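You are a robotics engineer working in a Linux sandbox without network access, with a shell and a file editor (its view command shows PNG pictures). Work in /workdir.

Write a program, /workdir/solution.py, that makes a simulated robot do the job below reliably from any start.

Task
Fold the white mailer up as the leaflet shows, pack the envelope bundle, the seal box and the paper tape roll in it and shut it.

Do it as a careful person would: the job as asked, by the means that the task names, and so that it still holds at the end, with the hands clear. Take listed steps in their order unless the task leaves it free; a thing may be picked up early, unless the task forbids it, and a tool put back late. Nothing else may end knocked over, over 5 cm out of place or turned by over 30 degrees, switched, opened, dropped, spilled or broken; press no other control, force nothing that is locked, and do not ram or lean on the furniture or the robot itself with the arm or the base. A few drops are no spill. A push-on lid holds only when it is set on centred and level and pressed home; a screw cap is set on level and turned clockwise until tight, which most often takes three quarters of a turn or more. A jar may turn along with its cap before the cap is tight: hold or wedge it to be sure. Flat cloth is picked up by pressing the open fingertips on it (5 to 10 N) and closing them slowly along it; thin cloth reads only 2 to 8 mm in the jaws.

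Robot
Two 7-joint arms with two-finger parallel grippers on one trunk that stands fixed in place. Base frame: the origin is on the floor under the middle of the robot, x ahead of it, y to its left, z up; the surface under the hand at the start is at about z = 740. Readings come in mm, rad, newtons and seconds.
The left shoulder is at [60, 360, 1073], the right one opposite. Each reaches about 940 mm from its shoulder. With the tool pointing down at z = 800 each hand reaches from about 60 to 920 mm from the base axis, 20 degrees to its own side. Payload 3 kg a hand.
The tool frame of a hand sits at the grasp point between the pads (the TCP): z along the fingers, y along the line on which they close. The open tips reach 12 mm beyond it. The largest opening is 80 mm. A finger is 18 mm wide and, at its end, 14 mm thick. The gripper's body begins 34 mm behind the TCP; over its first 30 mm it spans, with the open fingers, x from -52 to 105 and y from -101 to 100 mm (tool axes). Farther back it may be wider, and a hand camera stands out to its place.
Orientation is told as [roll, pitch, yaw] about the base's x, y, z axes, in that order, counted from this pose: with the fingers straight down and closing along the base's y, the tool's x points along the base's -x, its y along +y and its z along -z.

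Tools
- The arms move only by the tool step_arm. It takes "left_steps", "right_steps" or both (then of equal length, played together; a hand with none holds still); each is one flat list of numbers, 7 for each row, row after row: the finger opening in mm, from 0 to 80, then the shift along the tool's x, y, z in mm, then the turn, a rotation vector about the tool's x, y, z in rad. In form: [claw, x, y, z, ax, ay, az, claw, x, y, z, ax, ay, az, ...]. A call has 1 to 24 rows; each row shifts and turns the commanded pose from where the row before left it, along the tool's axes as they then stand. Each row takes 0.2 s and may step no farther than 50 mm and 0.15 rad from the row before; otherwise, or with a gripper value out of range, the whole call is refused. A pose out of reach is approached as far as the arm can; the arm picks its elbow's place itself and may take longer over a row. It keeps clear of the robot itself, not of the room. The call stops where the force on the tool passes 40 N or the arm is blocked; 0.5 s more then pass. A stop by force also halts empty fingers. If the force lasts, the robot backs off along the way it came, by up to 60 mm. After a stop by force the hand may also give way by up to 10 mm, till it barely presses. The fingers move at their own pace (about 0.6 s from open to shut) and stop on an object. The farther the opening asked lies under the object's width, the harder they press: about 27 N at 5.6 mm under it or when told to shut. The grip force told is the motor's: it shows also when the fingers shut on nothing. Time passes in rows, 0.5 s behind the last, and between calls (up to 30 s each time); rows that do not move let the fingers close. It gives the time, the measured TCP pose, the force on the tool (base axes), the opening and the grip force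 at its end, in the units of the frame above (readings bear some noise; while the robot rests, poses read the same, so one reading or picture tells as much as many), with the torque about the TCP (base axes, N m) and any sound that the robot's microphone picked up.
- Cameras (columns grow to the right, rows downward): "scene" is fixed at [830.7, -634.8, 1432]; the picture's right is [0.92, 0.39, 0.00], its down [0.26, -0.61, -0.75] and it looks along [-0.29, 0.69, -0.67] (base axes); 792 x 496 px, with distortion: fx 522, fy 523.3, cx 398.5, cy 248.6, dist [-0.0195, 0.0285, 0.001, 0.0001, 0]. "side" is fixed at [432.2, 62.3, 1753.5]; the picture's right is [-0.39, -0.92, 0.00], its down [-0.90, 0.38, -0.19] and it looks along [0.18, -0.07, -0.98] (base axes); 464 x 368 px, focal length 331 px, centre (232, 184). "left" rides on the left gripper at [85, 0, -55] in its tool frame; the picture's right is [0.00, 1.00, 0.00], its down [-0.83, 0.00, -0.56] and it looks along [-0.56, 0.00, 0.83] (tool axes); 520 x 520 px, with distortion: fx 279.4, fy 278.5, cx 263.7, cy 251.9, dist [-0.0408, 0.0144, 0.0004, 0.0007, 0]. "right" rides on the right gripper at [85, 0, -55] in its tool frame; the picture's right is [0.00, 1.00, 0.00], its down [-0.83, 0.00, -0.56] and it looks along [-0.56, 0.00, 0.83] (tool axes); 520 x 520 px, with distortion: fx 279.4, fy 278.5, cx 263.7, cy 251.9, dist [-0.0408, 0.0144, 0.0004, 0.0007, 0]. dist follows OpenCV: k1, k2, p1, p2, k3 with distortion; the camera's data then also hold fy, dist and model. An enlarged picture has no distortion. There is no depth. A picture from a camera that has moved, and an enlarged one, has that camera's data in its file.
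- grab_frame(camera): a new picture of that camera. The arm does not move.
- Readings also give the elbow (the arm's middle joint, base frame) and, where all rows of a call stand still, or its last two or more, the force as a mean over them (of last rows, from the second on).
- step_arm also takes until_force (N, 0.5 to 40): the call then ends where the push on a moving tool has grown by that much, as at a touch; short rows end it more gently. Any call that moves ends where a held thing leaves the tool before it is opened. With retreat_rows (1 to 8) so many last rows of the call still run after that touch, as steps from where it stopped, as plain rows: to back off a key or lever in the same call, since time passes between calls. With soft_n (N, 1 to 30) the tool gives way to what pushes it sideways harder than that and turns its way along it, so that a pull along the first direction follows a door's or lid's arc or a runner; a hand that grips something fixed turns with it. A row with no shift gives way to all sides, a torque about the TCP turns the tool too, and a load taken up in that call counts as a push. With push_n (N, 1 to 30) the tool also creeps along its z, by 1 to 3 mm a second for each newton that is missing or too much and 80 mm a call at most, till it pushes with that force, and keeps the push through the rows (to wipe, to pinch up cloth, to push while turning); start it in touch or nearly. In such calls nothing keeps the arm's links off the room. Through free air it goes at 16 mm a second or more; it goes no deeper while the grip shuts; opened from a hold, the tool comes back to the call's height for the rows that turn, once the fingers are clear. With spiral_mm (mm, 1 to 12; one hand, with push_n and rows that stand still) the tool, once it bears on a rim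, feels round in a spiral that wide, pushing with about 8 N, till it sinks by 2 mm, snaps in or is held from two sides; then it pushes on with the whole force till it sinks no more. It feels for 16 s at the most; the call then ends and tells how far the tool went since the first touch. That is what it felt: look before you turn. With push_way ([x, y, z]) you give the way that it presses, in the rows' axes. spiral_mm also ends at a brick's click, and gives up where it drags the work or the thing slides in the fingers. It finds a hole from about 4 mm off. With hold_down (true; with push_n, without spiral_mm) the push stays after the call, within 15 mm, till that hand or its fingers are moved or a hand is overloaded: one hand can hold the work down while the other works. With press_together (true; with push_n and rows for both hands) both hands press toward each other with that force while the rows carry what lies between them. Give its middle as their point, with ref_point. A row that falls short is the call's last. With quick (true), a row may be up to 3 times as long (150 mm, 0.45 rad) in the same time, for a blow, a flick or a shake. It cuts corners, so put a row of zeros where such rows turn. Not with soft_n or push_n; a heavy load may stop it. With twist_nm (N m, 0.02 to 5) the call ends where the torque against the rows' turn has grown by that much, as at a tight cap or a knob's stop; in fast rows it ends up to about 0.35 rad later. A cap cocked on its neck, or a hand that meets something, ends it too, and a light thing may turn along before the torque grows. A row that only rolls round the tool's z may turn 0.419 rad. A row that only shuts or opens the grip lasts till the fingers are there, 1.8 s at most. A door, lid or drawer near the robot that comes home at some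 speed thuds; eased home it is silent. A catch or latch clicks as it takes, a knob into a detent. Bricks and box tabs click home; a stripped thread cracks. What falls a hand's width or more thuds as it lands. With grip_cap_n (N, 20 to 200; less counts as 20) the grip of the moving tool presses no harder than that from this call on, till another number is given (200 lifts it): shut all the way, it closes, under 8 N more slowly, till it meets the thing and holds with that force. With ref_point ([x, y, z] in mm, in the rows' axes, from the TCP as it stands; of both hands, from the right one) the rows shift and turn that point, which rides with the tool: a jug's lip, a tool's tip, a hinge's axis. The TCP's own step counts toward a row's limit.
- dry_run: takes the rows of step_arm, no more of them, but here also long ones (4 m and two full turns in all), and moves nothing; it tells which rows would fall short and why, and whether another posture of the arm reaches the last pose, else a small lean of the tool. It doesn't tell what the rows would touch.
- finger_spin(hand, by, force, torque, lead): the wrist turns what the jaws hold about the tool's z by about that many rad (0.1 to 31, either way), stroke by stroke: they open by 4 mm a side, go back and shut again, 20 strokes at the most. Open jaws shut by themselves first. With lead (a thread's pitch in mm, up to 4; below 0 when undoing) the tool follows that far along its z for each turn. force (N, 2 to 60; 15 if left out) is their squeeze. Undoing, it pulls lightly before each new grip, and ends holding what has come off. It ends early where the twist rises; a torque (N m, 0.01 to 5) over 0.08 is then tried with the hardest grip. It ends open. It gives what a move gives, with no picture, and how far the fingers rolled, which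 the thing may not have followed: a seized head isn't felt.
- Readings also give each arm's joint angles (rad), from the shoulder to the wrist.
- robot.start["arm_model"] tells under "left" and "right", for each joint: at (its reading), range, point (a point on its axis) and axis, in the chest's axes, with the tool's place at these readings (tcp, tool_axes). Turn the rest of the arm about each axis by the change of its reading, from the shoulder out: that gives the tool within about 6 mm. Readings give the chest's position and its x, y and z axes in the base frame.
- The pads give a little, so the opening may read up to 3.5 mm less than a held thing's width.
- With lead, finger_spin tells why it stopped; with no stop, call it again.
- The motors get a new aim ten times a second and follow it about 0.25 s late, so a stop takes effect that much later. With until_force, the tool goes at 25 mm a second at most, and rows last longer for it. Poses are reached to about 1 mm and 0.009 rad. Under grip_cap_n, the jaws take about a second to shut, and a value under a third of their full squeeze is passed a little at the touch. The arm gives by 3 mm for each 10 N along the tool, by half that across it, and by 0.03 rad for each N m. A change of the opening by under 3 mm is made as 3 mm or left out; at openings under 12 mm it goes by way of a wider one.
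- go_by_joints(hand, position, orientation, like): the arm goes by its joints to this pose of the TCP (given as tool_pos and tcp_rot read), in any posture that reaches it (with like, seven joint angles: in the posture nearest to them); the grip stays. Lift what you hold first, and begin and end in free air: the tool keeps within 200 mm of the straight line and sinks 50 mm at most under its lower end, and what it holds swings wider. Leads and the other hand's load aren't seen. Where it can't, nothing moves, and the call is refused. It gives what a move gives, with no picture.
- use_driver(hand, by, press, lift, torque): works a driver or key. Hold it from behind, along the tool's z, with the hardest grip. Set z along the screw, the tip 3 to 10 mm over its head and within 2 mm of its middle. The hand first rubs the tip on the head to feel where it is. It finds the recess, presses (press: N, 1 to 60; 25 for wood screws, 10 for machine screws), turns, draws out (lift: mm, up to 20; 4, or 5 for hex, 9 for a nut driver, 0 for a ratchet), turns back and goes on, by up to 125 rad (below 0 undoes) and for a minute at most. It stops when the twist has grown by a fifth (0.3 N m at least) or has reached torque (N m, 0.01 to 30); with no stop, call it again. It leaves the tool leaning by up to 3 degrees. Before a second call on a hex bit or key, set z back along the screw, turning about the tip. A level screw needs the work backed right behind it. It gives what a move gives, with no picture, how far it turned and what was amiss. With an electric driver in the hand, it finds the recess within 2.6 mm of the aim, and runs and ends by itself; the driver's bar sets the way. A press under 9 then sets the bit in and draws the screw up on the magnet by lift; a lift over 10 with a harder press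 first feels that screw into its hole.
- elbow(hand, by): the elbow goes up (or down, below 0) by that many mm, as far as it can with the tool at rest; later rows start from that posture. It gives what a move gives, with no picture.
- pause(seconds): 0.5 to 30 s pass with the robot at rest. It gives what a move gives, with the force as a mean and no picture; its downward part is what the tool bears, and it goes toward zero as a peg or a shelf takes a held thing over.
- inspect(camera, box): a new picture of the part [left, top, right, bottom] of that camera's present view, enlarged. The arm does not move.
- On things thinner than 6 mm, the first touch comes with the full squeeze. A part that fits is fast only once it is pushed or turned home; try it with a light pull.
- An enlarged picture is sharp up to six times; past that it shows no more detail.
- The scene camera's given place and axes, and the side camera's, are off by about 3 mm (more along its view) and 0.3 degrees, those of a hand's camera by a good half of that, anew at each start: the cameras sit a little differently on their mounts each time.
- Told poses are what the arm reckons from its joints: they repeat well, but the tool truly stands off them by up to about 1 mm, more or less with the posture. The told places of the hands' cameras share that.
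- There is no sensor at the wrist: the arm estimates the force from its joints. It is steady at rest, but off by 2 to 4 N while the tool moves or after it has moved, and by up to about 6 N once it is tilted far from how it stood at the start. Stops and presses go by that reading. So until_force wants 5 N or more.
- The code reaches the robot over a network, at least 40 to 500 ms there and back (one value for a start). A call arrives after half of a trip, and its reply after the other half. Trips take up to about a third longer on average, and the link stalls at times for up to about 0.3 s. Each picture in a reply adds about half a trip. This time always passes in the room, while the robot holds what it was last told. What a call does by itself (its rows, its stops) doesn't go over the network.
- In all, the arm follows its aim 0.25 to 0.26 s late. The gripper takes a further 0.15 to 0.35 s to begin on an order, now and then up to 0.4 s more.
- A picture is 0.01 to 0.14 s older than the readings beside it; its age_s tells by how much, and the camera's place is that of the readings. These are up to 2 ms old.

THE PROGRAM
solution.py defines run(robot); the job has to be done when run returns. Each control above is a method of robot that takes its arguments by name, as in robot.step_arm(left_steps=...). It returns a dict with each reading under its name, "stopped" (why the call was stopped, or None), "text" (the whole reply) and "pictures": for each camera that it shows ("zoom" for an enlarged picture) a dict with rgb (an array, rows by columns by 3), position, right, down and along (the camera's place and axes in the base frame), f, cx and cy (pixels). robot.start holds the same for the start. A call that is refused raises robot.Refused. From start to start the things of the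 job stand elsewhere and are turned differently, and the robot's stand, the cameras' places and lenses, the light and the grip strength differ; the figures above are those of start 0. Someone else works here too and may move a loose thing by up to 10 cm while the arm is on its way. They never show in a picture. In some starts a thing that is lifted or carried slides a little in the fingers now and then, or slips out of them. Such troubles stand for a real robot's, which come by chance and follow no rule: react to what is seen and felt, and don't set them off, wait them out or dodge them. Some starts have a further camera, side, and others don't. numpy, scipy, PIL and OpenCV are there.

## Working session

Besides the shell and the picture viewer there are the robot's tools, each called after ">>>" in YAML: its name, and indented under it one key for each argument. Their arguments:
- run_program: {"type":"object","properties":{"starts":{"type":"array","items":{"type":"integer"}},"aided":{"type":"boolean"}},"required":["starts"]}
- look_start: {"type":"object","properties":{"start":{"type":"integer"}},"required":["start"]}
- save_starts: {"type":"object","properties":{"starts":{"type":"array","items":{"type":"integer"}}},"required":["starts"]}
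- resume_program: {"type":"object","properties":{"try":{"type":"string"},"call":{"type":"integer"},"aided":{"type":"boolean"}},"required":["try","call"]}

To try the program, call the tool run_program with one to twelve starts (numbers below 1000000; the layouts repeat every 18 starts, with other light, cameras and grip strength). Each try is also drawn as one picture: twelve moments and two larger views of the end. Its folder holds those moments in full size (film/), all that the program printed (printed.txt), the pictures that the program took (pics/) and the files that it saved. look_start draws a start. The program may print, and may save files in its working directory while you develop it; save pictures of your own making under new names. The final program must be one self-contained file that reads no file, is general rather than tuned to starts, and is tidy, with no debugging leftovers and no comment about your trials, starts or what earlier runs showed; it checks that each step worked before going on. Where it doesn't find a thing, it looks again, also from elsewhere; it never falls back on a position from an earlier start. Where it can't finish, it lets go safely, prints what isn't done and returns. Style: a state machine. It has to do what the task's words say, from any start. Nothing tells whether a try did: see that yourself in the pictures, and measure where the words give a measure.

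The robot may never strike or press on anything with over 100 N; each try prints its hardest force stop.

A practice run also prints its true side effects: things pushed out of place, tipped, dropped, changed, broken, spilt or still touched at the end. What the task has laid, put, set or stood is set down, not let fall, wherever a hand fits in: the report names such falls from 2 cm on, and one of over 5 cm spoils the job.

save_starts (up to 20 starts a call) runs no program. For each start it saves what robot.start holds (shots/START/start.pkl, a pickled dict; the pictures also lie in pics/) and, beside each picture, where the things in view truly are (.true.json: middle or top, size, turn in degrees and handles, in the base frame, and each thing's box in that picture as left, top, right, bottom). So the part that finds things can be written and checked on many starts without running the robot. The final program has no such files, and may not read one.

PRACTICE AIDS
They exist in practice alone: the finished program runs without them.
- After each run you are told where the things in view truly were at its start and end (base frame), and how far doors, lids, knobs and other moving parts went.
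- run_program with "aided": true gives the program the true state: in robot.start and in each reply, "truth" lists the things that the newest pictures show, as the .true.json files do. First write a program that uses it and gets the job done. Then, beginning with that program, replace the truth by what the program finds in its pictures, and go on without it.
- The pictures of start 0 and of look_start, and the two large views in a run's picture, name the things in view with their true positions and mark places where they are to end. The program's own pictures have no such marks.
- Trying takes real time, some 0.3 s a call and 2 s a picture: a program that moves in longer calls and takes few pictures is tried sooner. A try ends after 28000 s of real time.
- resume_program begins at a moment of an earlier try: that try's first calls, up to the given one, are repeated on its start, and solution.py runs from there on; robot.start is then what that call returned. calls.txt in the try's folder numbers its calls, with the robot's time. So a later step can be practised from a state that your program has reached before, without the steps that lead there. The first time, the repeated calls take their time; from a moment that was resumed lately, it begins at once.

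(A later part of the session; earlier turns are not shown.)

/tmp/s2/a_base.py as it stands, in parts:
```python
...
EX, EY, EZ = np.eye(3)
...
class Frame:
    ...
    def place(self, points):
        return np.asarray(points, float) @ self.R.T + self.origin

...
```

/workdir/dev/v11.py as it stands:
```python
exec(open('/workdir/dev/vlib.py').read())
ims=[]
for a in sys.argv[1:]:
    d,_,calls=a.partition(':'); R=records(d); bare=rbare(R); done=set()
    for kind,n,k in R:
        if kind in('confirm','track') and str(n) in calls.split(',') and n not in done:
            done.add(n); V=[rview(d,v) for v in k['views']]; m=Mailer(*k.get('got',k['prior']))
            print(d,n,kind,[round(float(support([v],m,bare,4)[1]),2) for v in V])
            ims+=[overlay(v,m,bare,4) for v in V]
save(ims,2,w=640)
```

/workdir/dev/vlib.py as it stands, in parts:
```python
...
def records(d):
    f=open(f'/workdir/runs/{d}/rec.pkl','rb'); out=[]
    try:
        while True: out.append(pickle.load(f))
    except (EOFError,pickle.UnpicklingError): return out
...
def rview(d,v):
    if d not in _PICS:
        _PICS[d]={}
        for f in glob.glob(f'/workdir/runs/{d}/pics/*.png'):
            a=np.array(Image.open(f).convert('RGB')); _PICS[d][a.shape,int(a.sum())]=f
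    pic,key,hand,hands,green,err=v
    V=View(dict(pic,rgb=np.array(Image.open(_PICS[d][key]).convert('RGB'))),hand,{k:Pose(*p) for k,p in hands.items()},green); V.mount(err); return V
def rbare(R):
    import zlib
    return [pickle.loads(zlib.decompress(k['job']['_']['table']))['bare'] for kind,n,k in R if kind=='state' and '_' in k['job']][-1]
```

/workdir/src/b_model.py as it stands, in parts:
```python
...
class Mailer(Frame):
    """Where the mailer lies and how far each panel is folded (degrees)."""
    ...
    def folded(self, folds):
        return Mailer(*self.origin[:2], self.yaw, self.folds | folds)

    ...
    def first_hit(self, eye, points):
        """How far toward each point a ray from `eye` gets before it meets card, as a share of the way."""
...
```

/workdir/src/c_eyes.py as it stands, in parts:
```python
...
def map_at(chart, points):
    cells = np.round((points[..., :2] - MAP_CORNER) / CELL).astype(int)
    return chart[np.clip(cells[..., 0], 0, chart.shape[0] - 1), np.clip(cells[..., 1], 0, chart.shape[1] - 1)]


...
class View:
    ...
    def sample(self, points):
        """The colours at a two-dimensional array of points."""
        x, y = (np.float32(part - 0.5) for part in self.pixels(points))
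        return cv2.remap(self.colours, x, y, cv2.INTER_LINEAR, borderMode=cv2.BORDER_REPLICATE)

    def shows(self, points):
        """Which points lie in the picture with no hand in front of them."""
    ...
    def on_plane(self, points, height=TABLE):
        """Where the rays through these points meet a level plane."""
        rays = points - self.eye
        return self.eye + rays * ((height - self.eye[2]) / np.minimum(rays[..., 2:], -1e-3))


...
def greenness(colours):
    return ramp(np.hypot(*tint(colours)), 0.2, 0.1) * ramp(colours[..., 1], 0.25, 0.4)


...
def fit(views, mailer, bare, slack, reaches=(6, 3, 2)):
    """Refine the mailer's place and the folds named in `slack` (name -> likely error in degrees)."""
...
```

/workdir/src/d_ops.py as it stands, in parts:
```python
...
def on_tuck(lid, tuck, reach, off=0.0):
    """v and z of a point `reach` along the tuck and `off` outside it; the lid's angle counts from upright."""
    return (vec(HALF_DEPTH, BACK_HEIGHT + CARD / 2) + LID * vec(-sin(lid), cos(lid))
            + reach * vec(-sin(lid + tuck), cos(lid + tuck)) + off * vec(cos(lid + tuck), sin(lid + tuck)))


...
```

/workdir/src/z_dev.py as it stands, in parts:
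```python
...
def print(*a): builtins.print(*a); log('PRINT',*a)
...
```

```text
truly, at the start (base frame, mm): white mailer middle [563.0, -6.0, 741.0], turned -137.0 degrees; envelope bundle middle [427.0, 168.0, 748.0], turned -48.0 degrees; white mailer inside top [566.0, -9.0, 743.0], turned -137.0 degrees; seal box middle [759.0, 187.0, 748.0], turned 75.0 degrees; paper tape roll middle [399.0, -229.0, 748.0], turned 165.0 degrees; white mailer right back ear middle [545.0, -136.0, 741.0], turned to 0.0 degrees (shut 90.0, open 0.0); white mailer right lid wing middle [607.0, -191.0, 741.0], turned to 0.0 degrees (shut 90.0, open 0.0); white mailer left front ear middle [582.0, 124.0, 741.0], turned to -0.0 degrees (shut 90.0, open 0.0); white mailer right wall top middle [455.0, -109.0, 741.0], turned to -0.0 degrees (shut 90.0, open 0.0); white mailer right inner wall middle [430.0, -133.0, 741.0], turned to -0.0 degrees (shut 90.0, open 0.0); white mailer right outer wall middle [480.0, -85.0, 741.0], turned to -0.0 degrees (shut 90.0, open 0.0); white mailer back wall middle [621.0, -66.0, 741.0], turned to -0.0 degrees (shut 90.0, open 0.0); white mailer left inner wall middle [697.0, 120.0, 741.0], turned to -0.0 degrees (shut 90.0, open 0.0); white mailer lid middle [676.0, -125.0, 741.0], turned to -0.0 degrees (shut 90.0, open 0.0); white mailer left wall top middle [672.0, 97.0, 741.0], turned to -0.0 degrees (shut 90.0, open 0.0); white mailer left outer wall middle [647.0, 73.0, 741.0], turned to -0.0 degrees (shut 90.0, open 0.0)
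truly, at the end (base frame, mm): white mailer middle [543.0, -33.0, 741.0], turned -92.0 degrees; envelope bundle middle [536.0, 119.0, 748.0], turned -90.0 degrees; white mailer inside top [547.0, -33.0, 743.0], turned -92.0 degrees; seal box middle [759.0, 187.0, 748.0], turned 75.0 degrees; paper tape roll middle [399.0, -229.0, 748.0], turned 165.0 degrees; gusset envelope left flap middle [550.0, -430.0, 741.0], turned to -0.0 degrees (shut 90.0, open 0.0); gusset envelope left gusset middle [550.0, -460.0, 741.0], turned to -0.0 degrees (shut 90.0, open 0.0); white mailer right lid wing middle [586.0, -130.0, 854.0], turned to -0.8 degrees (shut 90.0, open 0.0); white mailer left lid wing middle [592.0, 60.0, 854.0], turned to 0.5 degrees (shut 90.0, open 0.0); gusset envelope bottom flap middle [433.0, -550.0, 741.0], turned to 0.0 degrees (shut 90.0, open 0.0); gusset envelope bottom gusset middle [481.0, -550.0, 741.0], turned to 0.0 degrees (shut 90.0, open 0.0); white mailer right wall top middle [540.0, -113.0, 805.0], turned to 85.6 degrees (shut 90.0, open 0.0); white mailer left wall top middle [545.0, 47.0, 805.0], turned to 89.9 degrees (shut 90.0, open 0.0); gusset envelope middle [550.0, -550.0, 741.0], turned -90.0 degrees; white mailer right front ear middle [511.0, -112.0, 772.0], turned to 89.4 degrees (shut 90.0, open 0.0); white mailer left front ear middle [516.0, 48.0, 772.0], turned to 89.4 degrees (shut 90.0, open 0.0)
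truly, parts that move: white mailer right back ear turns from 90 (shut) to 0 (open) degrees: 0 at the start, -37.6 to 149.6 on the way, 89.4 at the end; white mailer right lid wing turns from 90 (shut) to 0 (open) degrees: 0 at the start, -0.9 to 0 on the way, -0.8 at the end; white mailer left front ear turns from 90 (shut) to 0 (open) degrees: -0 at the start, -12.9 to 152.1 on the way, 89.4 at the end; white mailer right wall top turns from 90 (shut) to 0 (open) degrees: -0 at the start, -0.6 to 86.3 on the way, 85.6 at the end; white mailer right inner wall turns from 90 (shut) to 0 (open) degrees: -0 at the start, -0.8 to 109.7 on the way, 93.7 at the end; white mailer right outer wall turns from 90 (shut) to 0 (open) degrees: -0 at the start, -0.7 to 90.4 on the way, 89.6 at the end; white mailer back wall turns from 90 (shut) to 0 (open) degrees: -0 at the start, -0 to 150.6 on the way, 89.4 at the end; white mailer left inner wall turns from 90 (shut) to 0 (open) degrees: -0 at the start, -0.8 to 108.8 on the way, 89.4 at the end
While packing the three things: the mailer has been moved.
While packing the three things: a finger came down on something.
While packing the three things: a finger came down on something.
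While packing the three things: a finger came down on something.
Given up on packing the envelope bundle. Not done: packing the three things, folding the wings, folding the tuck, shutting the lid.

start 138: the program ran to its end; ended at 1157 s after 604 calls; force stops 3, the hardest at 40 N; side effects: none; picture: runs/054_start138/film.png
truly, at the start (base frame, mm): white mailer middle [567.0, 32.0, 741.0], turned -128.0 degrees; envelope bundle middle [595.0, 348.0, 748.0], turned -17.0 degrees; white mailer inside top [570.0, 30.0, 743.0], turned -128.0 degrees; seal box middle [820.0, 283.0, 748.0], turned -111.0 degrees; paper tape roll middle [651.0, -276.0, 748.0], turned -28.0 degrees; white mailer right back ear middle [569.0, -99.0, 741.0], turned to 0.0 degrees (shut 90.0, open 0.0); white mailer right lid wing middle [639.0, -143.0, 741.0], turned to 0.0 degrees (shut 90.0, open 0.0); white mailer right outer wall middle [497.0, -59.0, 741.0], turned to -0.0 degrees (shut 90.0, open 0.0); white mailer right wall top middle [476.0, -86.0, 741.0], turned to -0.0 degrees (shut 90.0, open 0.0); white mailer right inner wall middle [455.0, -113.0, 741.0], turned to -0.0 degrees (shut 90.0, open 0.0); white mailer back wall middle [633.0, -19.0, 741.0], turned to -0.0 degrees (shut 90.0, open 0.0); white mailer lid middle [697.0, -68.0, 741.0], turned to -0.0 degrees (shut 90.0, open 0.0); white mailer right front ear middle [440.0, 1.0, 741.0], turned to -0.0 degrees (shut 90.0, open 0.0); white mailer tuck flap middle [759.0, -116.0, 741.0], turned to -0.0 degrees (shut 90.0, open 0.0); white mailer front wall middle [502.0, 83.0, 741.0], turned to 0.0 degrees (shut 90.0, open 0.0); white mailer left front ear middle [565.0, 163.0, 741.0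], turned to -0.0 degrees (shut 90.0, open 0.0)
truly, at the end (base frame, mm): white mailer middle [542.0, 44.0, 741.0], turned -88.0 degrees; envelope bundle middle [547.0, 45.0, 751.0], turned 92.0 degrees; white mailer inside top [546.0, 44.0, 743.0], turned -88.0 degrees; seal box middle [536.0, 44.0, 768.0], turned 91.0 degrees; paper tape roll middle [536.0, 44.0, 784.0], turned -57.0 degrees; gusset envelope left flap middle [600.0, -380.0, 741.0], turned to -0.0 degrees (shut 90.0, open 0.0); gusset envelope left gusset middle [600.0, -410.0, 741.0], turned to -0.0 degrees (shut 90.0, open 0.0); white mailer right wall top middle [544.0, -36.0, 805.0], turned to 82.8 degrees (shut 90.0, open 0.0); white mailer left wall top middle [539.0, 124.0, 805.0], turned to 88.5 degrees (shut 90.0, open 0.0); gusset envelope bottom flap middle [483.0, -500.0, 741.0], turned to 0.0 degrees (shut 90.0, open 0.0); white mailer right front ear middle [515.0, -37.0, 772.0], turned to 89.4 degrees (shut 90.0, open 0.0); white mailer left front ear middle [510.0, 123.0, 772.0], turned to 89.4 degrees (shut 90.0, open 0.0); white mailer right outer wall middle [545.0, -40.0, 773.0], turned to 89.6 degrees (shut 90.0, open 0.0); white mailer left outer wall middle [539.0, 127.0, 773.0], turned to 89.6 degrees (shut 90.0, open 0.0); gusset envelope bottom gusset middle [531.0, -500.0, 741.0], turned to 0.0 degrees (shut 90.0, open 0.0); white mailer right inner wall middle [544.0, -33.0, 775.0], turned to 96.4 degrees (shut 90.0, open 0.0)
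truly, parts that move: white mailer right back ear turns from 90 (shut) to 0 (open) degrees: 0 at the start, -42.7 to 148.6 on the way, 89.5 at the end; white mailer right lid wing turns from 90 (shut) to 0 (open) degrees: 0 at the start, -0.4 to 172 on the way, 96.2 at the end; white mailer right outer wall turns from 90 (shut) to 0 (open) degrees: -0 at the start, -0.3 to 90.4 on the way, 89.6 at the end; white mailer right wall top turns from 90 (shut) to 0 (open) degrees: -0 at the start, -0.4 to 84.8 on the way, 82.8 at the end; white mailer right inner wall turns from 90 (shut) to 0 (open) degrees: -0 at the start, -1.6 to 110 on the way, 96.4 at the end; white mailer back wall turns from 90 (shut) to 0 (open) degrees: -0 at the start, -0 to 151.8 on the way, 90.9 at the end; white mailer lid turns from 90 (shut) to 0 (open) degrees: -0 at the start, -43.3 to 91.5 on the way, 91.5 at the end; white mailer right front ear turns from 90 (shut) to 0 (open) degrees: -0 at the start, -11.5 to 154.7 on the way, 89.4 at the end
While packing the three things: the mailer has been moved.
While packing the three things: the mailer has been moved.
Given up on holding the rim. Not done: shutting the lid.

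start 139: the program ran to its end; ended at 748 s after 386 calls; force stops 1, the hardest at 40 N; side effects: none; picture: runs/054_start139/film.png
truly, at the start (base frame, mm): white mailer middle [549.0, -2.0, 741.0], turned -176.0 degrees; envelope bundle middle [413.0, 169.0, 748.0], turned -172.0 degrees; white mailer inside top [549.0, -6.0, 743.0], turned -176.0 degrees; seal box middle [583.0, 182.0, 748.0], turned -23.0 degrees; paper tape roll middle [428.0, -396.0, 748.0], turned 153.0 degrees; white mailer tuck flap middle [564.0, -244.0, 741.0], turned to -0.0 degrees (shut 90.0, open 0.0); white mailer right lid wing middle [465.0, -172.0, 741.0], turned to 0.0 degrees (shut 90.0, open 0.0); white mailer lid middle [559.0, -166.0, 741.0], turned to -0.0 degrees (shut 90.0, open 0.0); white mailer front wall middle [543.0, 80.0, 741.0], turned to 0.0 degrees (shut 90.0, open 0.0); white mailer back wall middle [554.0, -85.0, 741.0], turned to -0.0 degrees (shut 90.0, open 0.0); white mailer right back ear middle [452.0, -90.0, 741.0], turned to 0.0 degrees (shut 90.0, open 0.0); white mailer left lid wing middle [654.0, -160.0, 741.0], turned to 0.0 degrees (shut 90.0, open 0.0); white mailer right front ear middle [441.0, 73.0, 741.0], turned to -0.0 degrees (shut 90.0, open 0.0); white mailer left front ear middle [646.0, 86.0, 741.0], turned to -0.0 degrees (shut 90.0, open 0.0); white mailer left back ear middle [656.0, -77.0, 741.0], turned to 0.0 degrees (shut 90.0, open 0.0); white mailer right outer wall middle [434.0, -10.0, 741.0], turned to -0.0 degrees (shut 90.0, open 0.0)
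truly, at the end (base frame, mm): white mailer middle [542.0, -112.0, 741.0], turned -92.0 degrees; envelope bundle middle [538.0, 40.0, 748.0], turned -89.0 degrees; white mailer inside top [546.0, -112.0, 743.0], turned -92.0 degrees; seal box middle [583.0, 182.0, 748.0], turned -23.0 degrees; paper tape roll middle [428.0, -396.0, 748.0], turned 153.0 degrees; gusset envelope left flap middle [550.0, -480.0, 741.0], turned to -0.0 degrees (shut 90.0, open 0.0); gusset envelope left gusset middle [550.0, -510.0, 741.0], turned to -0.0 degrees (shut 90.0, open 0.0); white mailer right lid wing middle [584.0, -209.0, 854.0], turned to -1.0 degrees (shut 90.0, open 0.0); white mailer left lid wing middle [592.0, -19.0, 854.0], turned to -1.0 degrees (shut 90.0, open 0.0); gusset envelope bottom flap middle [433.0, -600.0, 741.0], turned to 0.0 degrees (shut 90.0, open 0.0); gusset envelope bottom gusset middle [481.0, -600.0, 741.0], turned to 0.0 degrees (shut 90.0, open 0.0); gusset envelope middle [550.0, -600.0, 741.0], turned -90.0 degrees; white mailer right wall top middle [539.0, -192.0, 805.0], turned to 88.1 degrees (shut 90.0, open 0.0); white mailer left wall top middle [545.0, -32.0, 805.0], turned to 89.7 degrees (shut 90.0, open 0.0); white mailer left front ear middle [516.0, -31.0, 772.0], turned to 89.4 degrees (shut 90.0, open 0.0); white mailer right front ear middle [510.0, -191.0, 772.0], turned to 89.4 degrees (shut 90.0, open 0.0)
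truly, parts that move: white mailer tuck flap turns from 90 (shut) to 0 (open) degrees: -0 at the start, -0.2 to 8.7 on the way, 0.9 at the end; white mailer right lid wing turns from 90 (shut) to 0 (open) degrees: 0 at the start, -1.2 to 0.1 on the way, -1 at the end; white mailer lid turns from 90 (shut) to 0 (open) degrees: -0 at the start, -0 to 24.5 on the way, 8.1 at the end; white mailer front wall turns from 90 (shut) to 0 (open) degrees: 0 at the start, 0 to 143.3 on the way, 89.4 at the end; white mailer back wall turns from 90 (shut) to 0 (open) degrees: -0 at the start, -0 to 152.6 on the way, 89.4 at the end; white mailer right back ear turns from 90 (shut) to 0 (open) degrees: 0 at the start, -45.7 to 150 on the way, 89.4 at the end; white mailer left lid wing turns from 90 (shut) to 0 (open) degrees: 0 at the start, -1.2 to 0 on the way, -1 at the end; white mailer right front ear turns from 90 (shut) to 0 (open) degrees: -0 at the start, -14.1 to 155.5 on the way, 89.4 at the end
While packing the three things: the mailer has been moved.
While packing the three things: a finger came down on something.
While packing the three things: a finger came down on something.
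While packing the three things: a finger came down on something.
Given up on packing the envelope bundle. Not done: packing the three things, folding the wings, folding the tuck, shutting the lid.

start 140: the program ran to its end; ended at 333 s after 155 calls; force stops 0; side effects: none; picture: runs/054_start140/film.png
truly, at the start (base frame, mm): white mailer middle [619.0, -156.0, 741.0], turned -110.0 degrees; envelope bundle middle [560.0, 47.0, 748.0], turned 102.0 degrees; white mailer inside top [623.0, -157.0, 743.0], turned -110.0 degrees; seal box middle [794.0, 44.0, 748.0], turned -154.0 degrees; paper tape roll middle [671.0, -363.0, 748.0], turned 177.0 degrees; white mailer right inner wall middle [557.0, -329.0, 741.0], turned to -0.0 degrees (shut 90.0, open 0.0); white mailer right wall top middle [568.0, -297.0, 741.0], turned to -0.0 degrees (shut 90.0, open 0.0); white mailer right outer wall middle [580.0, -264.0, 741.0], turned to -0.0 degrees (shut 90.0, open 0.0); white mailer right front ear middle [508.0, -225.0, 741.0], turned to -0.0 degrees (shut 90.0, open 0.0); white mailer right back ear middle [661.0, -280.0, 741.0], turned to 0.0 degrees (shut 90.0, open 0.0); white mailer left front ear middle [577.0, -32.0, 741.0], turned to -0.0 degrees (shut 90.0, open 0.0); white mailer front wall middle [542.0, -128.0, 741.0], turned to 0.0 degrees (shut 90.0, open 0.0); white mailer back wall middle [698.0, -184.0, 741.0], turned to -0.0 degrees (shut 90.0, open 0.0); white mailer right lid wing middle [742.0, -301.0, 741.0], turned to 0.0 degrees (shut 90.0, open 0.0); gusset envelope left flap middle [650.0, -530.0, 741.0], turned to -0.0 degrees (shut 90.0, open 0.0); white mailer left wall top middle [670.0, -15.0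, 741.0], turned to -0.0 degrees (shut 90.0, open 0.0)
truly, at the end (base frame, mm): white mailer middle [640.0, -223.0, 742.0], turned 0.0 degrees; envelope bundle middle [543.0, 132.0, 748.0], turned 60.0 degrees; white mailer inside top [640.0, -219.0, 743.0], turned 0.0 degrees; seal box middle [794.0, 44.0, 748.0], turned -154.0 degrees; paper tape roll middle [681.0, -449.0, 748.0], turned 179.0 degrees; gusset envelope bottom flap middle [533.0, -650.0, 741.0], turned to 0.0 degrees (shut 90.0, open 0.0); gusset envelope bottom gusset middle [581.0, -650.0, 741.0], turned to 0.0 degrees (shut 90.0, open 0.0); white mailer left lid wing middle [547.0, -58.0, 742.0], turned to 0.0 degrees (shut 90.0, open 0.0); gusset envelope left gusset middle [650.0, -560.0, 741.0], turned to -0.0 degrees (shut 90.0, open 0.0); gusset envelope left flap middle [650.0, -530.0, 741.0], turned to -0.0 degrees (shut 90.0, open 0.0); white mailer tuck flap middle [642.0, 19.0, 742.0], turned to 0.0 degrees (shut 90.0, open 0.0); gusset envelope middle [650.0, -650.0, 741.0], turned -90.0 degrees; white mailer lid middle [642.0, -58.0, 742.0], turned to 0.0 degrees (shut 90.0, open 0.0); white mailer left front ear middle [537.0, -304.0, 742.0], turned to 0.0 degrees (shut 90.0, open 0.0); white mailer left back ear middle [539.0, -141.0, 742.0], turned to 0.0 degrees (shut 90.0, open 0.0); gusset envelope right gusset middle [650.0, -740.0, 741.0], turned to -0.0 degrees (shut 90.0, open 0.0)
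truly, parts that move: white mailer right inner wall turns from 90 (shut) to 0 (open) degrees: -0 at the start, -0 to -0 on the way, 0 at the end; white mailer right wall top turns from 90 (shut) to 0 (open) degrees: -0 at the start, -0 to 0.1 on the way, 0.1 at the end; white mailer right outer wall turns from 90 (shut) to 0 (open) degrees: -0 at the start, -0 to -0 on the way, -0 at the end; white mailer right front ear turns from 90 (shut) to 0 (open) degrees: -0 at the start, -0 to 0.1 on the way, 0.1 at the end; white mailer right back ear turns from 90 (shut) to 0 (open) degrees: 0 at the start, 0 to 0 on the way, 0 at the end; white mailer left front ear turns from 90 (shut) to 0 (open) degrees: -0 at the start, -0 to -0 on the way, 0 at the end; white mailer front wall turns from 90 (shut) to 0 (open) degrees: 0 at the start, 0 to 0.1 on the way, 0.1 at the end; white mailer back wall turns from 90 (shut) to 0 (open) degrees: -0 at the start, -0 to -0 on the way, -0 at the end
While measuring the blank: a place is out of reach.
While measuring the blank: a place is out of reach.
While measuring the blank: a place is out of reach.
While measuring the blank: a place is out of reach.
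Given up on measuring the blank. Not done: measuring the blank, lifting the lid, lifting the front wall, raising the back wall, raising the front wall, turning the mailer, folding the ears in, lifting the sides, locking the sides, packing the three things, folding the wings, folding the tuck, shutting the lid.

start 141: the program ran to its end; ended at 1085 s after 530 calls; force stops 0; side effects: none; picture: runs/054_start141/film.png
truly, at the start (base frame, mm): white mailer middle [632.0, -137.0, 741.0], turned 147.0 degrees; envelope bundle middle [647.0, 120.0, 748.0], turned -67.0 degrees; white mailer inside top [630.0, -140.0, 743.0], turned 147.0 degrees; seal box middle [464.0, 194.0, 748.0], turned -30.0 degrees; paper tape roll middle [485.0, -461.0, 748.0], turned 61.0 degrees; white mailer lid middle [543.0, -275.0, 741.0], turned to -0.0 degrees (shut 90.0, open 0.0); white mailer tuck flap middle [501.0, -340.0, 741.0], turned to -0.0 degrees (shut 90.0, open 0.0); white mailer left lid wing middle [623.0, -327.0, 741.0], turned to 0.0 degrees (shut 90.0, open 0.0); white mailer right lid wing middle [463.0, -223.0, 741.0], turned to 0.0 degrees (shut 90.0, open 0.0); white mailer back wall middle [587.0, -207.0, 741.0], turned to -0.0 degrees (shut 90.0, open 0.0); white mailer left back ear middle [674.0, -261.0, 741.0], turned to 0.0 degrees (shut 90.0, open 0.0); white mailer right back ear middle [502.0, -150.0, 741.0], turned to 0.0 degrees (shut 90.0, open 0.0); gusset envelope left flap middle [599.0, -481.0, 741.0], turned to -0.0 degrees (shut 90.0, open 0.0); gusset envelope left gusset middle [599.0, -510.0, 741.0], turned to -0.0 degrees (shut 90.0, open 0.0); white mailer left outer wall middle [729.0, -199.0, 741.0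], turned to -0.0 degrees (shut 90.0, open 0.0); white mailer right outer wall middle [536.0, -75.0, 741.0], turned to -0.0 degrees (shut 90.0, open 0.0)
truly, at the end (base frame, mm): white mailer middle [544.0, -168.0, 741.0], turned -92.0 degrees; white mailer inside top [548.0, -168.0, 743.0], turned -92.0 degrees; seal box middle [539.0, -167.0, 768.0], turned -2.0 degrees; paper tape roll middle [539.0, -167.0, 784.0], turned 29.0 degrees; gusset envelope bottom flap middle [483.0, -600.0, 741.0], turned to 0.0 degrees (shut 90.0, open 0.0); gusset envelope bottom gusset middle [531.0, -600.0, 741.0], turned to 0.0 degrees (shut 90.0, open 0.0); gusset envelope left gusset middle [599.0, -510.0, 741.0], turned to -0.0 degrees (shut 90.0, open 0.0); gusset envelope left flap middle [599.0, -481.0, 741.0], turned to -0.0 degrees (shut 90.0, open 0.0); gusset envelope middle [599.0, -600.0, 741.0], turned -90.0 degrees; white mailer right wall top middle [542.0, -248.0, 805.0], turned to 89.2 degrees (shut 90.0, open 0.0); white mailer left wall top middle [546.0, -88.0, 805.0], turned to 85.7 degrees (shut 90.0, open 0.0); white mailer left front ear middle [517.0, -87.0, 772.0], turned to 89.4 degrees (shut 90.0, open 0.0); white mailer right outer wall middle [542.0, -251.0, 773.0], turned to 89.6 degrees (shut 90.0, open 0.0); white mailer left outer wall middle [546.0, -84.0, 773.0], turned to 89.6 degrees (shut 90.0, open 0.0); white mailer right inner wall middle [542.0, -244.0, 774.0], turned to 90.1 degrees (shut 90.0, open 0.0); white mailer left inner wall middle [546.0, -91.0, 774.0], turned to 93.6 degrees (shut 90.0, open 0.0)
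truly, parts that move: white mailer lid turns from 90 (shut) to 0 (open) degrees: -0 at the start, -43.9 to 91.5 on the way, 91.5 at the end; white mailer tuck flap turns from 90 (shut) to 0 (open) degrees: -0 at the start, -1.2 to 115.6 on the way, 88.1 at the end; white mailer left lid wing turns from 90 (shut) to 0 (open) degrees: 0 at the start, -1.5 to 168.6 on the way, 97.5 at the end; white mailer right lid wing turns from 90 (shut) to 0 (open) degrees: 0 at the start, -0.6 to 170.1 on the way, 98.2 at the end; white mailer back wall turns from 90 (shut) to 0 (open) degrees: -0 at the start, -0 to 151.9 on the way, 90.9 at the end; white mailer left back ear turns from 90 (shut) to 0 (open) degrees: 0 at the start, -42.9 to 153 on the way, 89.5 at the end; white mailer right back ear turns from 90 (shut) to 0 (open) degrees: 0 at the start, -42.9 to 148.8 on the way, 89.5 at the end; gusset envelope left flap turns from 90 (shut) to 0 (open) degrees: -0 at the start, -0 to -0 on the way, -0 at the end
Given up on holding the rim. Not done: shutting the lid.

start 142: the program ran to its end; ended at 1170 s after 585 calls; force stops 0; side effects: none; picture: runs/054_start142/film.png
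truly, at the start (base frame, mm): white mailer middle [487.0, -138.0, 741.0], turned -109.0 degrees; envelope bundle middle [412.0, 116.0, 748.0], turned 177.0 degrees; white mailer inside top [490.0, -139.0, 743.0], turned -109.0 degrees; seal box middle [730.0, 36.0, 748.0], turned 51.0 degrees; paper tape roll middle [500.0, -406.0, 748.0], turned -107.0 degrees; white mailer right inner wall middle [428.0, -312.0, 741.0], turned to -0.0 degrees (shut 90.0, open 0.0); white mailer right wall top middle [439.0, -280.0, 741.0], turned to -0.0 degrees (shut 90.0, open 0.0); white mailer right outer wall middle [450.0, -247.0, 741.0], turned to -0.0 degrees (shut 90.0, open 0.0); white mailer right back ear middle [531.0, -261.0, 741.0], turned to 0.0 degrees (shut 90.0, open 0.0); white mailer right front ear middle [377.0, -209.0, 741.0], turned to -0.0 degrees (shut 90.0, open 0.0); white mailer right lid wing middle [612.0, -280.0, 741.0], turned to 0.0 degrees (shut 90.0, open 0.0); white mailer back wall middle [565.0, -164.0, 741.0], turned to -0.0 degrees (shut 90.0, open 0.0); white mailer front wall middle [408.0, -111.0, 741.0], turned to 0.0 degrees (shut 90.0, open 0.0); gusset envelope left flap middle [550.0, -530.0, 741.0], turned to -0.0 degrees (shut 90.0, open 0.0); white mailer left inner wall middle [546.0, 36.0, 741.0], turned to -0.0 degrees (shut 90.0, open 0.0); white mailer lid middle [642.0, -190.0, 741.0], turned to -0.0 degrees (shut 90.0, open 0.0)
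truly, at the end (base frame, mm): white mailer middle [537.0, -91.0, 741.0], turned -95.0 degrees; envelope bundle middle [543.0, -92.0, 751.0], turned -95.0 degrees; white mailer inside top [541.0, -91.0, 743.0], turned -95.0 degrees; paper tape roll middle [537.0, -91.0, 784.0], turned 160.0 degrees; gusset envelope left flap middle [550.0, -530.0, 741.0], turned to -0.0 degrees (shut 90.0, open 0.0); gusset envelope left gusset middle [550.0, -560.0, 741.0], turned to -0.0 degrees (shut 90.0, open 0.0); white mailer right wall top middle [530.0, -171.0, 805.0], turned to 84.3 degrees (shut 90.0, open 0.0); white mailer left wall top middle [545.0, -11.0, 805.0], turned to 89.9 degrees (shut 90.0, open 0.0); white mailer left front ear middle [515.0, -9.0, 772.0], turned to 89.4 degrees (shut 90.0, open 0.0); white mailer right outer wall middle [529.0, -174.0, 773.0], turned to 89.6 degrees (shut 90.0, open 0.0); white mailer right front ear middle [501.0, -168.0, 772.0], turned to 89.4 degrees (shut 90.0, open 0.0); white mailer left outer wall middle [545.0, -8.0, 773.0], turned to 89.6 degrees (shut 90.0, open 0.0); gusset envelope bottom flap middle [433.0, -650.0, 741.0], turned to 0.0 degrees (shut 90.0, open 0.0); gusset envelope bottom gusset middle [481.0, -650.0, 741.0], turned to 0.0 degrees (shut 90.0, open 0.0); white mailer right inner wall middle [530.0, -167.0, 775.0], turned to 95.0 degrees (shut 90.0, open 0.0); white mailer left inner wall middle [544.0, -15.0, 774.0], turned to 89.5 degrees (shut 90.0, open 0.0)
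truly, parts that move: white mailer right inner wall turns from 90 (shut) to 0 (open) degrees: -0 at the start, -0.7 to 110.6 on the way, 95 at the end; white mailer right wall top turns from 90 (shut) to 0 (open) degrees: -0 at the start, -0.6 to 86.2 on the way, 84.3 at the end; white mailer right outer wall turns from 90 (shut) to 0 (open) degrees: -0 at the start, -1 to 90.4 on the way, 89.6 at the end; white mailer right back ear turns from 90 (shut) to 0 (open) degrees: 0 at the start, -39.1 to 148.8 on the way, 89.5 at the end; white mailer right front ear turns from 90 (shut) to 0 (open) degrees: -0 at the start, -14.7 to 153.8 on the way, 89.4 at the end; white mailer right lid wing turns from 90 (shut) to 0 (open) degrees: 0 at the start, -0.1 to 171.2 on the way, 99 at the end; white mailer back wall turns from 90 (shut) to 0 (open) degrees: -0 at the start, -0 to 150.9 on the way, 91 at the end; white mailer front wall turns from 90 (shut) to 0 (open) degrees: 0 at the start, 0 to 143.6 on the way, 89.4 at the end
While packing the three things: the jaws do not hold the thing.
While shutting the lid: go_by_joints was refused: it found no way there; nothing moved.
Given up on holding the rim. Not done: shutting the lid.

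start 143: the program ran to its end; ended at 1108 s after 567 calls; force stops 0; side effects: none; picture: runs/054_start143/film.png
truly, at the start (base frame, mm): white mailer middle [572.0, 23.0, 741.0], turned -152.0 degrees; envelope bundle middle [470.0, 266.0, 748.0], turned -104.0 degrees; white mailer inside top [574.0, 19.0, 743.0], turned -152.0 degrees; seal box middle [652.0, 338.0, 748.0], turned 103.0 degrees; paper tape roll middle [488.0, -201.0, 748.0], turned 173.0 degrees; white mailer right lid wing middle [566.0, -167.0, 741.0], turned to 0.0 degrees (shut 90.0, open 0.0); white mailer right back ear middle [520.0, -98.0, 741.0], turned to 0.0 degrees (shut 90.0, open 0.0); white mailer lid middle [650.0, -122.0, 741.0], turned to -0.0 degrees (shut 90.0, open 0.0); gusset envelope left flap middle [550.0, -330.0, 741.0], turned to -0.0 degrees (shut 90.0, open 0.0); white mailer right wall top middle [440.0, -48.0, 741.0], turned to -0.0 degrees (shut 90.0, open 0.0); white mailer back wall middle [611.0, -50.0, 741.0], turned to -0.0 degrees (shut 90.0, open 0.0); white mailer right outer wall middle [471.0, -32.0, 741.0], turned to -0.0 degrees (shut 90.0, open 0.0); white mailer tuck flap middle [687.0, -190.0, 741.0], turned to -0.0 degrees (shut 90.0, open 0.0); white mailer right inner wall middle [410.0, -64.0, 741.0], turned to -0.0 degrees (shut 90.0, open 0.0); gusset envelope left gusset middle [550.0, -360.0, 741.0], turned to -0.0 degrees (shut 90.0, open 0.0); white mailer left lid wing middle [734.0, -77.0, 741.0], turned to 0.0 degrees (shut 90.0, open 0.0)
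truly, at the end (base frame, mm): white mailer middle [541.0, 29.0, 741.0], turned -87.0 degrees; envelope bundle middle [546.0, 29.0, 751.0], turned -87.0 degrees; white mailer inside top [545.0, 29.0, 743.0], turned -87.0 degrees; seal box middle [536.0, 28.0, 768.0], turned 93.0 degrees; paper tape roll middle [535.0, 28.0, 784.0], turned 146.0 degrees; gusset envelope left flap middle [550.0, -330.0, 741.0], turned to -0.0 degrees (shut 90.0, open 0.0); gusset envelope left gusset middle [550.0, -360.0, 741.0], turned to -0.0 degrees (shut 90.0, open 0.0); gusset envelope bottom flap middle [433.0, -450.0, 741.0], turned to 0.0 degrees (shut 90.0, open 0.0); gusset envelope bottom gusset middle [481.0, -450.0, 741.0], turned to 0.0 degrees (shut 90.0, open 0.0); gusset envelope middle [550.0, -450.0, 741.0], turned -90.0 degrees; white mailer left wall top middle [537.0, 109.0, 805.0], turned to 89.3 degrees (shut 90.0, open 0.0); white mailer right wall top middle [545.0, -52.0, 805.0], turned to 86.4 degrees (shut 90.0, open 0.0); white mailer right front ear middle [516.0, -53.0, 772.0], turned to 89.4 degrees (shut 90.0, open 0.0); white mailer left front ear middle [508.0, 107.0, 772.0], turned to 89.4 degrees (shut 90.0, open 0.0); gusset envelope top gusset middle [619.0, -450.0, 741.0], turned to 0.0 degrees (shut 90.0, open 0.0); white mailer left outer wall middle [537.0, 112.0, 773.0], turned to 89.6 degrees (shut 90.0, open 0.0)
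truly, parts that move: white mailer right lid wing turns from 90 (shut) to 0 (open) degrees: 0 at the start, -1.3 to 166.8 on the way, 96 at the end; white mailer right back ear turns from 90 (shut) to 0 (open) degrees: 0 at the start, -43.1 to 149.4 on the way, 89.5 at the end; white mailer lid turns from 90 (shut) to 0 (open) degrees: -0 at the start, -43.9 to 91.5 on the way, 91.5 at the end; gusset envelope left flap turns from 90 (shut) to 0 (open) degrees: -0 at the start, -0 to -0 on the way, -0 at the end; white mailer right wall top turns from 90 (shut) to 0 (open) degrees: -0 at the start, -0.7 to 89 on the way, 86.4 at the end; white mailer back wall turns from 90 (shut) to 0 (open) degrees: -0 at the start, -0 to 151.9 on the way, 90.9 at the end; white mailer right outer wall turns from 90 (shut) to 0 (open) degrees: -0 at the start, -0.8 to 90.4 on the way, 89.6 at the end; white mailer tuck flap turns from 90 (shut) to 0 (open) degrees: -0 at the start, -0.4 to 115.6 on the way, 88.1 at the end
Given up on holding the rim. Not done: shutting the lid.
```

```bash
cd /workdir; rm -rf dev/src_054; cp -r src dev/src_054; grep -h "TRACK \['l', 't'\]" runs/054_*/log.txt | cut -c1-120 | awk 'length>0' | grep -v "^$" | head -50; python3 dev/v11.py 054_start141:$(grep -B3 "TRACK \['l', 't'\]" runs/054_start141/log.txt | grep -A0 '^\[' | tail -1 | sed 's/\].*//; s/\[//' | awk '{print $1+1","$1+2}')
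```

```text
  TRACK ['l', 't'] share=0.79 0.9s d=(-1.1,-0.5,0.2) 
  TRACK ['l', 't'] share=0.88 2.1s d=(-0.5,-0.6,-0.1) rr=91/84 riw=90/95
  TRACK ['l', 't'] share=0.79 0.9s d=(-0.3,-0.5,-0.3) lr=90/80!! liw=90/100!!
  TRACK ['l', 't'] share=0.87 3.3s d=(0.4,0.8,-0.2) lr=90/79!! liw=90/100!!
  TRACK ['l', 't'] share=0.73 0.6s d=(0.2,0.3,-0.3) lr=90/79!! liw=90/100!!
  TRACK ['l', 't'] share=0.83 1.2s d=(0.5,1.7,-0.4) lr=90/79!! liw=90/100!!
  TRACK ['l', 't'] share=0.85 1.1s d=(-0.5,0.1,-0.4) lr=91/79!! liw=90/100!!
  TRACK ['l', 't'] share=0.75 0.8s d=(-0.9,1.3,0.4) rr=90/83 riw=90/96
  TRACK ['l', 't'] share=0.76 2.8s d=(-1.0,0.2,-0.4) rr=91/83 riw=90/96 lr=91/89
  TRACK ['l', 't'] share=0.82 1.1s d=(-0.9,0.1,-0.3) rr=90/83 riw=90/96
  TRACK ['l', 't'] share=0.72 1.0s d=(-0.6,0.2,-0.1) rr=90/83 riw=90/96
  TRACK ['l', 't'] share=0.79 1.1s d=(-0.7,-0.2,-0.1) rr=90/83 riw=90/96
  TRACK ['l', 't'] share=0.80 0.8s d=(-1.2,-0.6,-0.2) lr=90/86 liw=90/93
  TRACK ['l', 't'] share=0.81 2.1s d=(-0.7,0.7,-0.3) lr=90/86 liw=90/93
  TRACK ['l', 't'] share=0.86 1.0s d=(-0.1,-0.0,-0.3) lr=90/86 liw=90/94
  TRACK ['l', 't'] share=0.83 1.1s d=(-0.9,-0.2,-0.5) lr=91/86 liw=90/94
  TRACK ['l', 't'] share=0.80 0.7s d=(-0.6,0.4,0.4) lr=91/86 liw=90/94
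  TRACK ['l', 't'] share=0.81 0.6s d=(-1.2,-1.5,-0.9) 
  TRACK ['l', 't'] share=0.79 2.3s d=(0.2,-2.5,-0.3) rr=90/84 riw=90/95
  TRACK ['l', 't'] share=0.79 1.0s d=(0.2,-2.2,-0.4) rr=91/84 riw=90/95
  TRACK ['l', 't'] share=0.80 1.0s d=(0.5,-2.1,-0.5) rr=91/84 riw=90/95
  TRACK ['l', 't'] share=0.76 0.9s d=(0.4,0.3,0.0) 
  TRACK ['l', 't'] share=0.78 2.4s d=(-0.6,-0.2,-0.5) rr=90/88
  TRACK ['l', 't'] share=0.86 1.0s d=(-0.3,-0.0,-0.3) rr=90/87
  TRACK ['l', 't'] share=0.85 0.9s d=(-0.4,0.8,-0.2) rr=90/87
  TRACK ['l', 't'] share=0.83 1.1s d=(0.0,-0.2,-0.3) rr=90/86 riw=90/93
054_start141 524 track [0.85, 0.9]
```

View /workdir/pics/m.png

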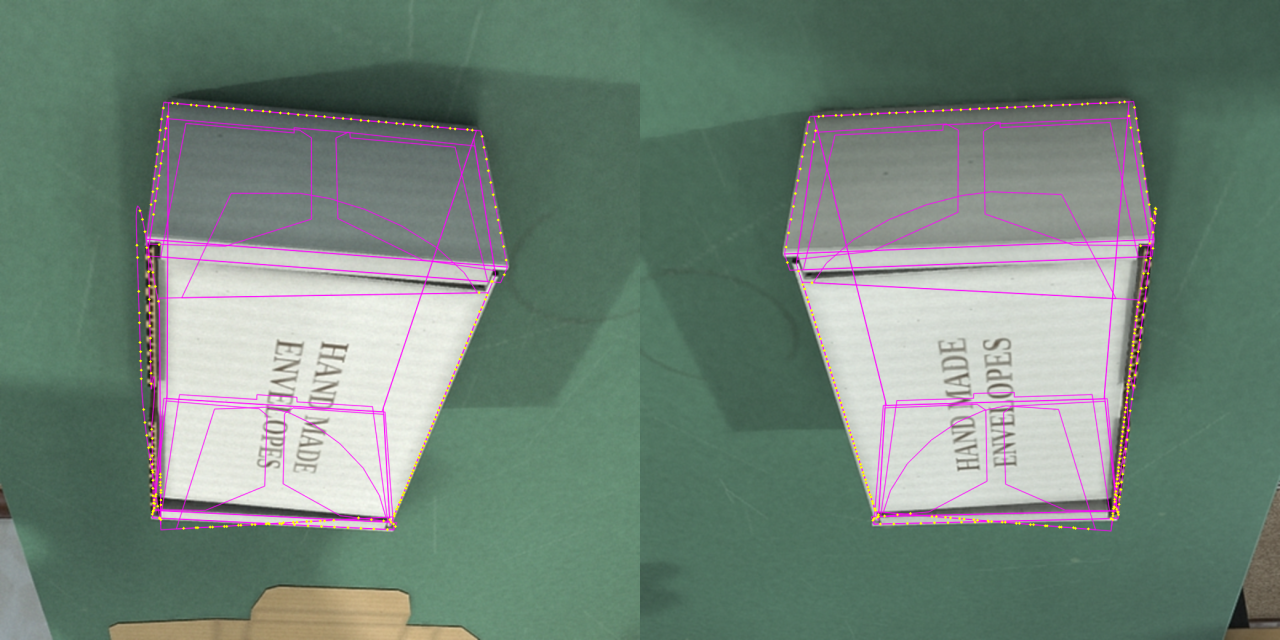

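```bash
cd /workdir; cat > dev/v14.py <<'E'
exec(open('/workdir/dev/vlib.py').read())
def sticks_up(views,mailer,bare,lid):
    shut=fit(views,mailer.folded({'lid':91,'tuck':88}),bare,{},(4,2))
    out=[]
    for view in views:
        pts=shut.place([[(u,*on_tuck(a,0,r)) for a in lid for r in (-3,-8,-13,-18)] for u in (-70,70)])
        free=np.isinf(shut.first_hit(view.eye,pts-EZ*1.5))&view.shows(pts)&map_at(bare,view.on_plane(pts))
        out.append((int(free.sum()),int((free&(greenness(view.sample(pts))<0.5)).sum())))
    return out
for d in sorted(glob.glob('/workdir/runs/054*')):
    d=d.split('/')[-1]; R=records(d); bare=rbare(R)
    for kind,n,k in R:
        if kind=='track' and k['prior'][3]['lid']>60 and len(k['views'])==2:
            V=[rview(d,v) for v in k['views']]; m=Mailer(*k['got'])
            print(d,n,'%.0f %.0f'%(m.folds['lid'],m.folds['tuck']),[sticks_up(V,m,bare,a) for a in ([86],[84],[82],[80],range(60,80,4))])
E
python3 dev/v14.py
```

```text
054_start127 509 85 87 [[(0, 0), (0, 0)], [(1, 0), (0, 0)], [(4, 0), (4, 0)], [(4, 0), (4, 0)], [(20, 0), (20, 0)]]
054_start129 487 83 86 [[(0, 0), (0, 0)], [(1, 0), (1, 0)], [(4, 0), (4, 0)], [(4, 0), (4, 0)], [(20, 0), (20, 0)]]
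054_start129 509 80 84 [[(0, 0), (0, 0)], [(4, 0), (3, 0)], [(4, 0), (4, 0)], [(4, 0), (4, 0)], [(20, 0), (18, 0)]]
054_start129 531 84 87 [[(0, 0), (0, 0)], [(3, 0), (4, 0)], [(4, 0), (4, 0)], [(4, 0), (4, 0)], [(20, 0), (18, 0)]]
054_start129 553 83 87 [[(0, 0), (0, 0)], [(4, 0), (3, 0)], [(4, 0), (4, 0)], [(4, 0), (4, 0)], [(20, 0), (18, 0)]]
054_start138 532 80 84 [[(0, 0), (0, 0)], [(0, 0), (1, 0)], [(4, 0), (4, 0)], [(4, 0), (4, 0)], [(20, 0), (20, 0)]]
054_start138 554 81 87 [[(0, 0), (0, 0)], [(2, 0), (2, 0)], [(4, 0), (4, 0)], [(4, 0), (4, 0)], [(20, 0), (17, 0)]]
054_start138 576 81 82 [[(0, 0), (0, 0)], [(2, 0), (3, 0)], [(4, 0), (4, 0)], [(4, 0), (4, 0)], [(20, 0), (16, 0)]]
054_start138 598 82 85 [[(0, 0), (0, 0)], [(2, 0), (3, 0)], [(4, 0), (4, 0)], [(4, 0), (4, 0)], [(20, 0), (15, 0)]]
054_start141 457 81 85 [[(0, 0), (0, 0)], [(0, 0), (0, 0)], [(4, 0), (4, 0)], [(4, 0), (4, 0)], [(20, 0), (20, 0)]]
054_start141 480 83 87 [[(0, 0), (0, 0)], [(3, 0), (3, 0)], [(4, 0), (4, 0)], [(4, 0), (4, 0)], [(20, 0), (20, 0)]]
054_start141 502 82 85 [[(0, 0), (0, 0)], [(4, 0), (3, 0)], [(4, 0), (4, 0)], [(4, 0), (4, 0)], [(20, 0), (20, 0)]]
054_start141 524 82 84 [[(0, 0), (0, 0)], [(3, 0), (4, 0)], [(4, 0), (4, 0)], [(4, 0), (4, 0)], [(20, 0), (20, 0)]]
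054_start142 524 84 89 [[(0, 0), (0, 0)], [(1, 0), (0, 0)], [(4, 0), (4, 0)], [(4, 0), (4, 0)], [(20, 0), (20, 1)]]
054_start142 546 84 90 [[(0, 0), (0, 0)], [(2, 0), (3, 0)], [(4, 0), (4, 0)], [(4, 0), (4, 0)], [(20, 0), (12, 2)]]
054_start142 568 84 90 [[(0, 0), (0, 0)], [(3, 0), (3, 0)], [(4, 0), (4, 0)], [(4, 0), (4, 0)], [(20, 0), (12, 1)]]
054_start142 579 84 90 [[(0, 0), (0, 0)], [(3, 0), (3, 0)], [(4, 0), (4, 0)], [(4, 0), (4, 0)], [(20, 0), (12, 1)]]
054_start143 495 84 79 [[(0, 0), (0, 0)], [(2, 0), (0, 0)], [(4, 0), (4, 0)], [(4, 0), (4, 0)], [(20, 0), (20, 0)]]
054_start143 517 83 90 [[(0, 0), (0, 0)], [(4, 0), (3, 0)], [(4, 0), (4, 0)], [(4, 0), (4, 0)], [(19, 1), (20, 0)]]
054_start143 539 83 89 [[(0, 0), (0, 0)], [(3, 0), (4, 0)], [(4, 0), (4, 0)], [(4, 0), (4, 0)], [(19, 1), (20, 0)]]
054_start143 561 83 88 [[(0, 0), (0, 0)], [(4, 0), (3, 0)], [(4, 0), (4, 0)], [(4, 0), (4, 0)], [(19, 1), (20, 0)]]
```

```bash
cd /workdir; grep -B4 -A4 REFUSED runs/054_start142/log.txt | cut -c1-170; for s in 127 129 134 135 137 138 139 141 142 143; do echo $s $(sed -n '/STATE pack/,/STATE wings/p' runs/054_start$s/log.txt | grep CONFIRM | sed -E 's/.*share=([0-9.]+).*/\1/'); done; grep -B1 'CONFIRM share=0.[0-3]' runs/054_start13[4579]/log.txt | grep bring | cut -c1-100 | awk 'NR%3==1'
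```

```text
[565] 1134s look:1486 L[522  85 971]F[-1  0  1]o80 R[ 523 -268  970]F[0 2 0]o80 | ([537.0, -91.0], -95.0, 0) lfe=89 liw=90 low=90 lr=90 lw=98 rbe=90 rfe=89 riw=95 row=90 
[566] 1138s go_by_joints left [-1.   1.1  1.6  2.3 -1.1  0.9 -0.3] [-1.   1.1  1.6  2.3 -1.1  0.9 -0.3] 
  TRACK ['l', 't'] share=0.80 1.0s d=(0.5,-2.1,-0.5) rr=91/84 riw=90/95
STATE shut @568 side=1 held=None t=1138
REFUSED go_by_joints was refused: it found no way there; nothing moved
PRINT While shutting the lid: go_by_joints was refused: it found no way there; nothing moved.
[570] 1142s back_off:1601 L[ 520  102 1028]F[-1  1  0]o80 | ([537.0, -91.0], -95.0, 0) bw=91 fw=89 lr=90 l=92 rbe=90 rfe=89 riw=95 row=90 rr=84 rw=99 t=88  
[571] 1145s stand_aside:1585 L[ 450  236 1030]F[ 0 -1  1]o80 | ([537.0, -91.0], -95.0, 0) bw=91 fw=89 lr=90 l=92 rbe=90 rfe=89 riw=95 row=90 rr=84 rw=99 t=88  
[572] 1146s stand_aside:1585 L[ 451  236 1030]F[0 0 2]o80 | ([537.0, -91.0], -95.0, 0) bw=91 fw=89 lr=90 l=92 rbe=90 rfe=89 riw=95 row=90 rr=84 rw=99 t=88  
127 0.53 0.55 0.46
129 0.49 0.48 0.46
134 0.43 0.41 0.39 0.40 0.40
135 0.52 0.47 0.28 0.22 0.25 0.28
137 0.32
138 0.43 0.41 0.39 0.44 0.62
139 0.29
141 0.47 0.48 0.47
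142 0.49 0.45 0.50 0.48
143 0.52 0.47 0.67
runs/054_start134/log.txt-[357] 865s bring:1249 L[530  19 788]F[-2  0 -1]o38 | ([543.0, -122.0], -90
runs/054_start135/log.txt-[432] 877s bring:1249 R[ 528 -190  788]F[-1 -1  1]o44 | ([543.0, -49.0], -
runs/054_start139/log.txt-[287] 582s bring:1249 L[529  41 788]F[ 0  0 -1]o56 | ([544.0, -100.0], -90
```

```bash
cd /workdir; python3 dev/v11.py 054_start135:433 054_start139:288; sed -n '/CONFIRM share=0.29/,$p' runs/054_start139/log.txt | sed -E 's/ (bw|fw|[lr]fe|[lr]be|[lr]iw|[lr]ow|[lr]r)=(8[7-9]|9[0-2])\b//g; s/\.0\b//g; s/ +/ /g' | cut -c1-190 | grep -v 'look:\|aside' | head -24
```

```text
054_start135 433 confirm [0.25]
054_start139 288 confirm [0.29]
 CONFIRM share=0.29 d=(-0.2,0.5,-0.2) 
PRINT While packing the three things: the mailer has been moved.
 ~ envelope bundle [538. 40. 762. -89. 0.]
[291] 587s lower:1232 L[530 40 774]F[ 0 -1 0]o56 | ([544, -99], -90, 0) l=8 
 ~ envelope bundle [538. 40. 748. -89. 0.]
[292] 590s back_off:1601 L[522 40 833]F[ 0 1 -2]o79 | ([542, -111], -92, 0) l=8 
[297] 600s go_by_joints left [-1. 1. 2. 2.1 -0.9 1.3 0. ] [-1. 1. 2. 2.1 -0.8 1.3 0. ] 
 TRACK [] share=0.78 0.3s d=(-0.2,0.8,-0) 
STATE pack @299 side=1 held=None t=600
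[302] 608s inside:1536 R[ 564 -103 1004]F[1 0 3]o80 | ([542, -111], -92, 0) l=8 
[303] 609s inside:1536 R[ 565 -102 1006]F[1 0 2]o80 | ([542, -111], -92, 0) l=8 
 INSIDE brown False (array([-150. , -9.2, 8. ]), 0)
[305] 611s go_by_joints right [-0.7 1. 1.6 1.8 -0.9 1.6 0.7] [-0.7 1.1 1.6 1.8 -0.9 1.6 0.7] 
[308] 619s hover:1209 L[412 178 816]F[ 0 -1 0]o79 | ([542, -111], -92, 0) 
[309] 620s hover:1209 L[412 178 815]F[0 0 0]o79 | ([542, -111], -92, 0) 
 SPOT brown r=30 base=0 None ([538, 40, 748], -89, 0)
[311] 624s search:1524 L[ 394 182 1006]F[0 0 0]o79 | ([542, -111], -92, 0) 
[312] 625s search:1524 L[ 394 182 1006]F[0 0 0]o79 | ([542, -111], -92, 0) 
 SPOT brown r=200 base=0 (array([536.7, 39.4]), 91) ([538, 40, 748], -89, 0)
[316] 633s hover:1209 L[531 40 815]F[0 0 1]o79 | ([542, -111], -92, 0) l=8 
[317] 634s hover:1209 L[529 39 816]F[1 0 0]o79 | ([542, -111], -92, 0) l=8 
 SPOT brown r=30 base=0 (array([537.9, 39.7]), 91) ([538, 40, 748], -89, 0)
[319] 636s pick:1217 L[531 39 780]F[-1 1 1]o79 | ([542, -112], -92, 0) l=8 
[320] 637s pick:1218 L[532 38 773]F[0 0 3]o79 | ([542, -112], -92, 0) l=8 
```

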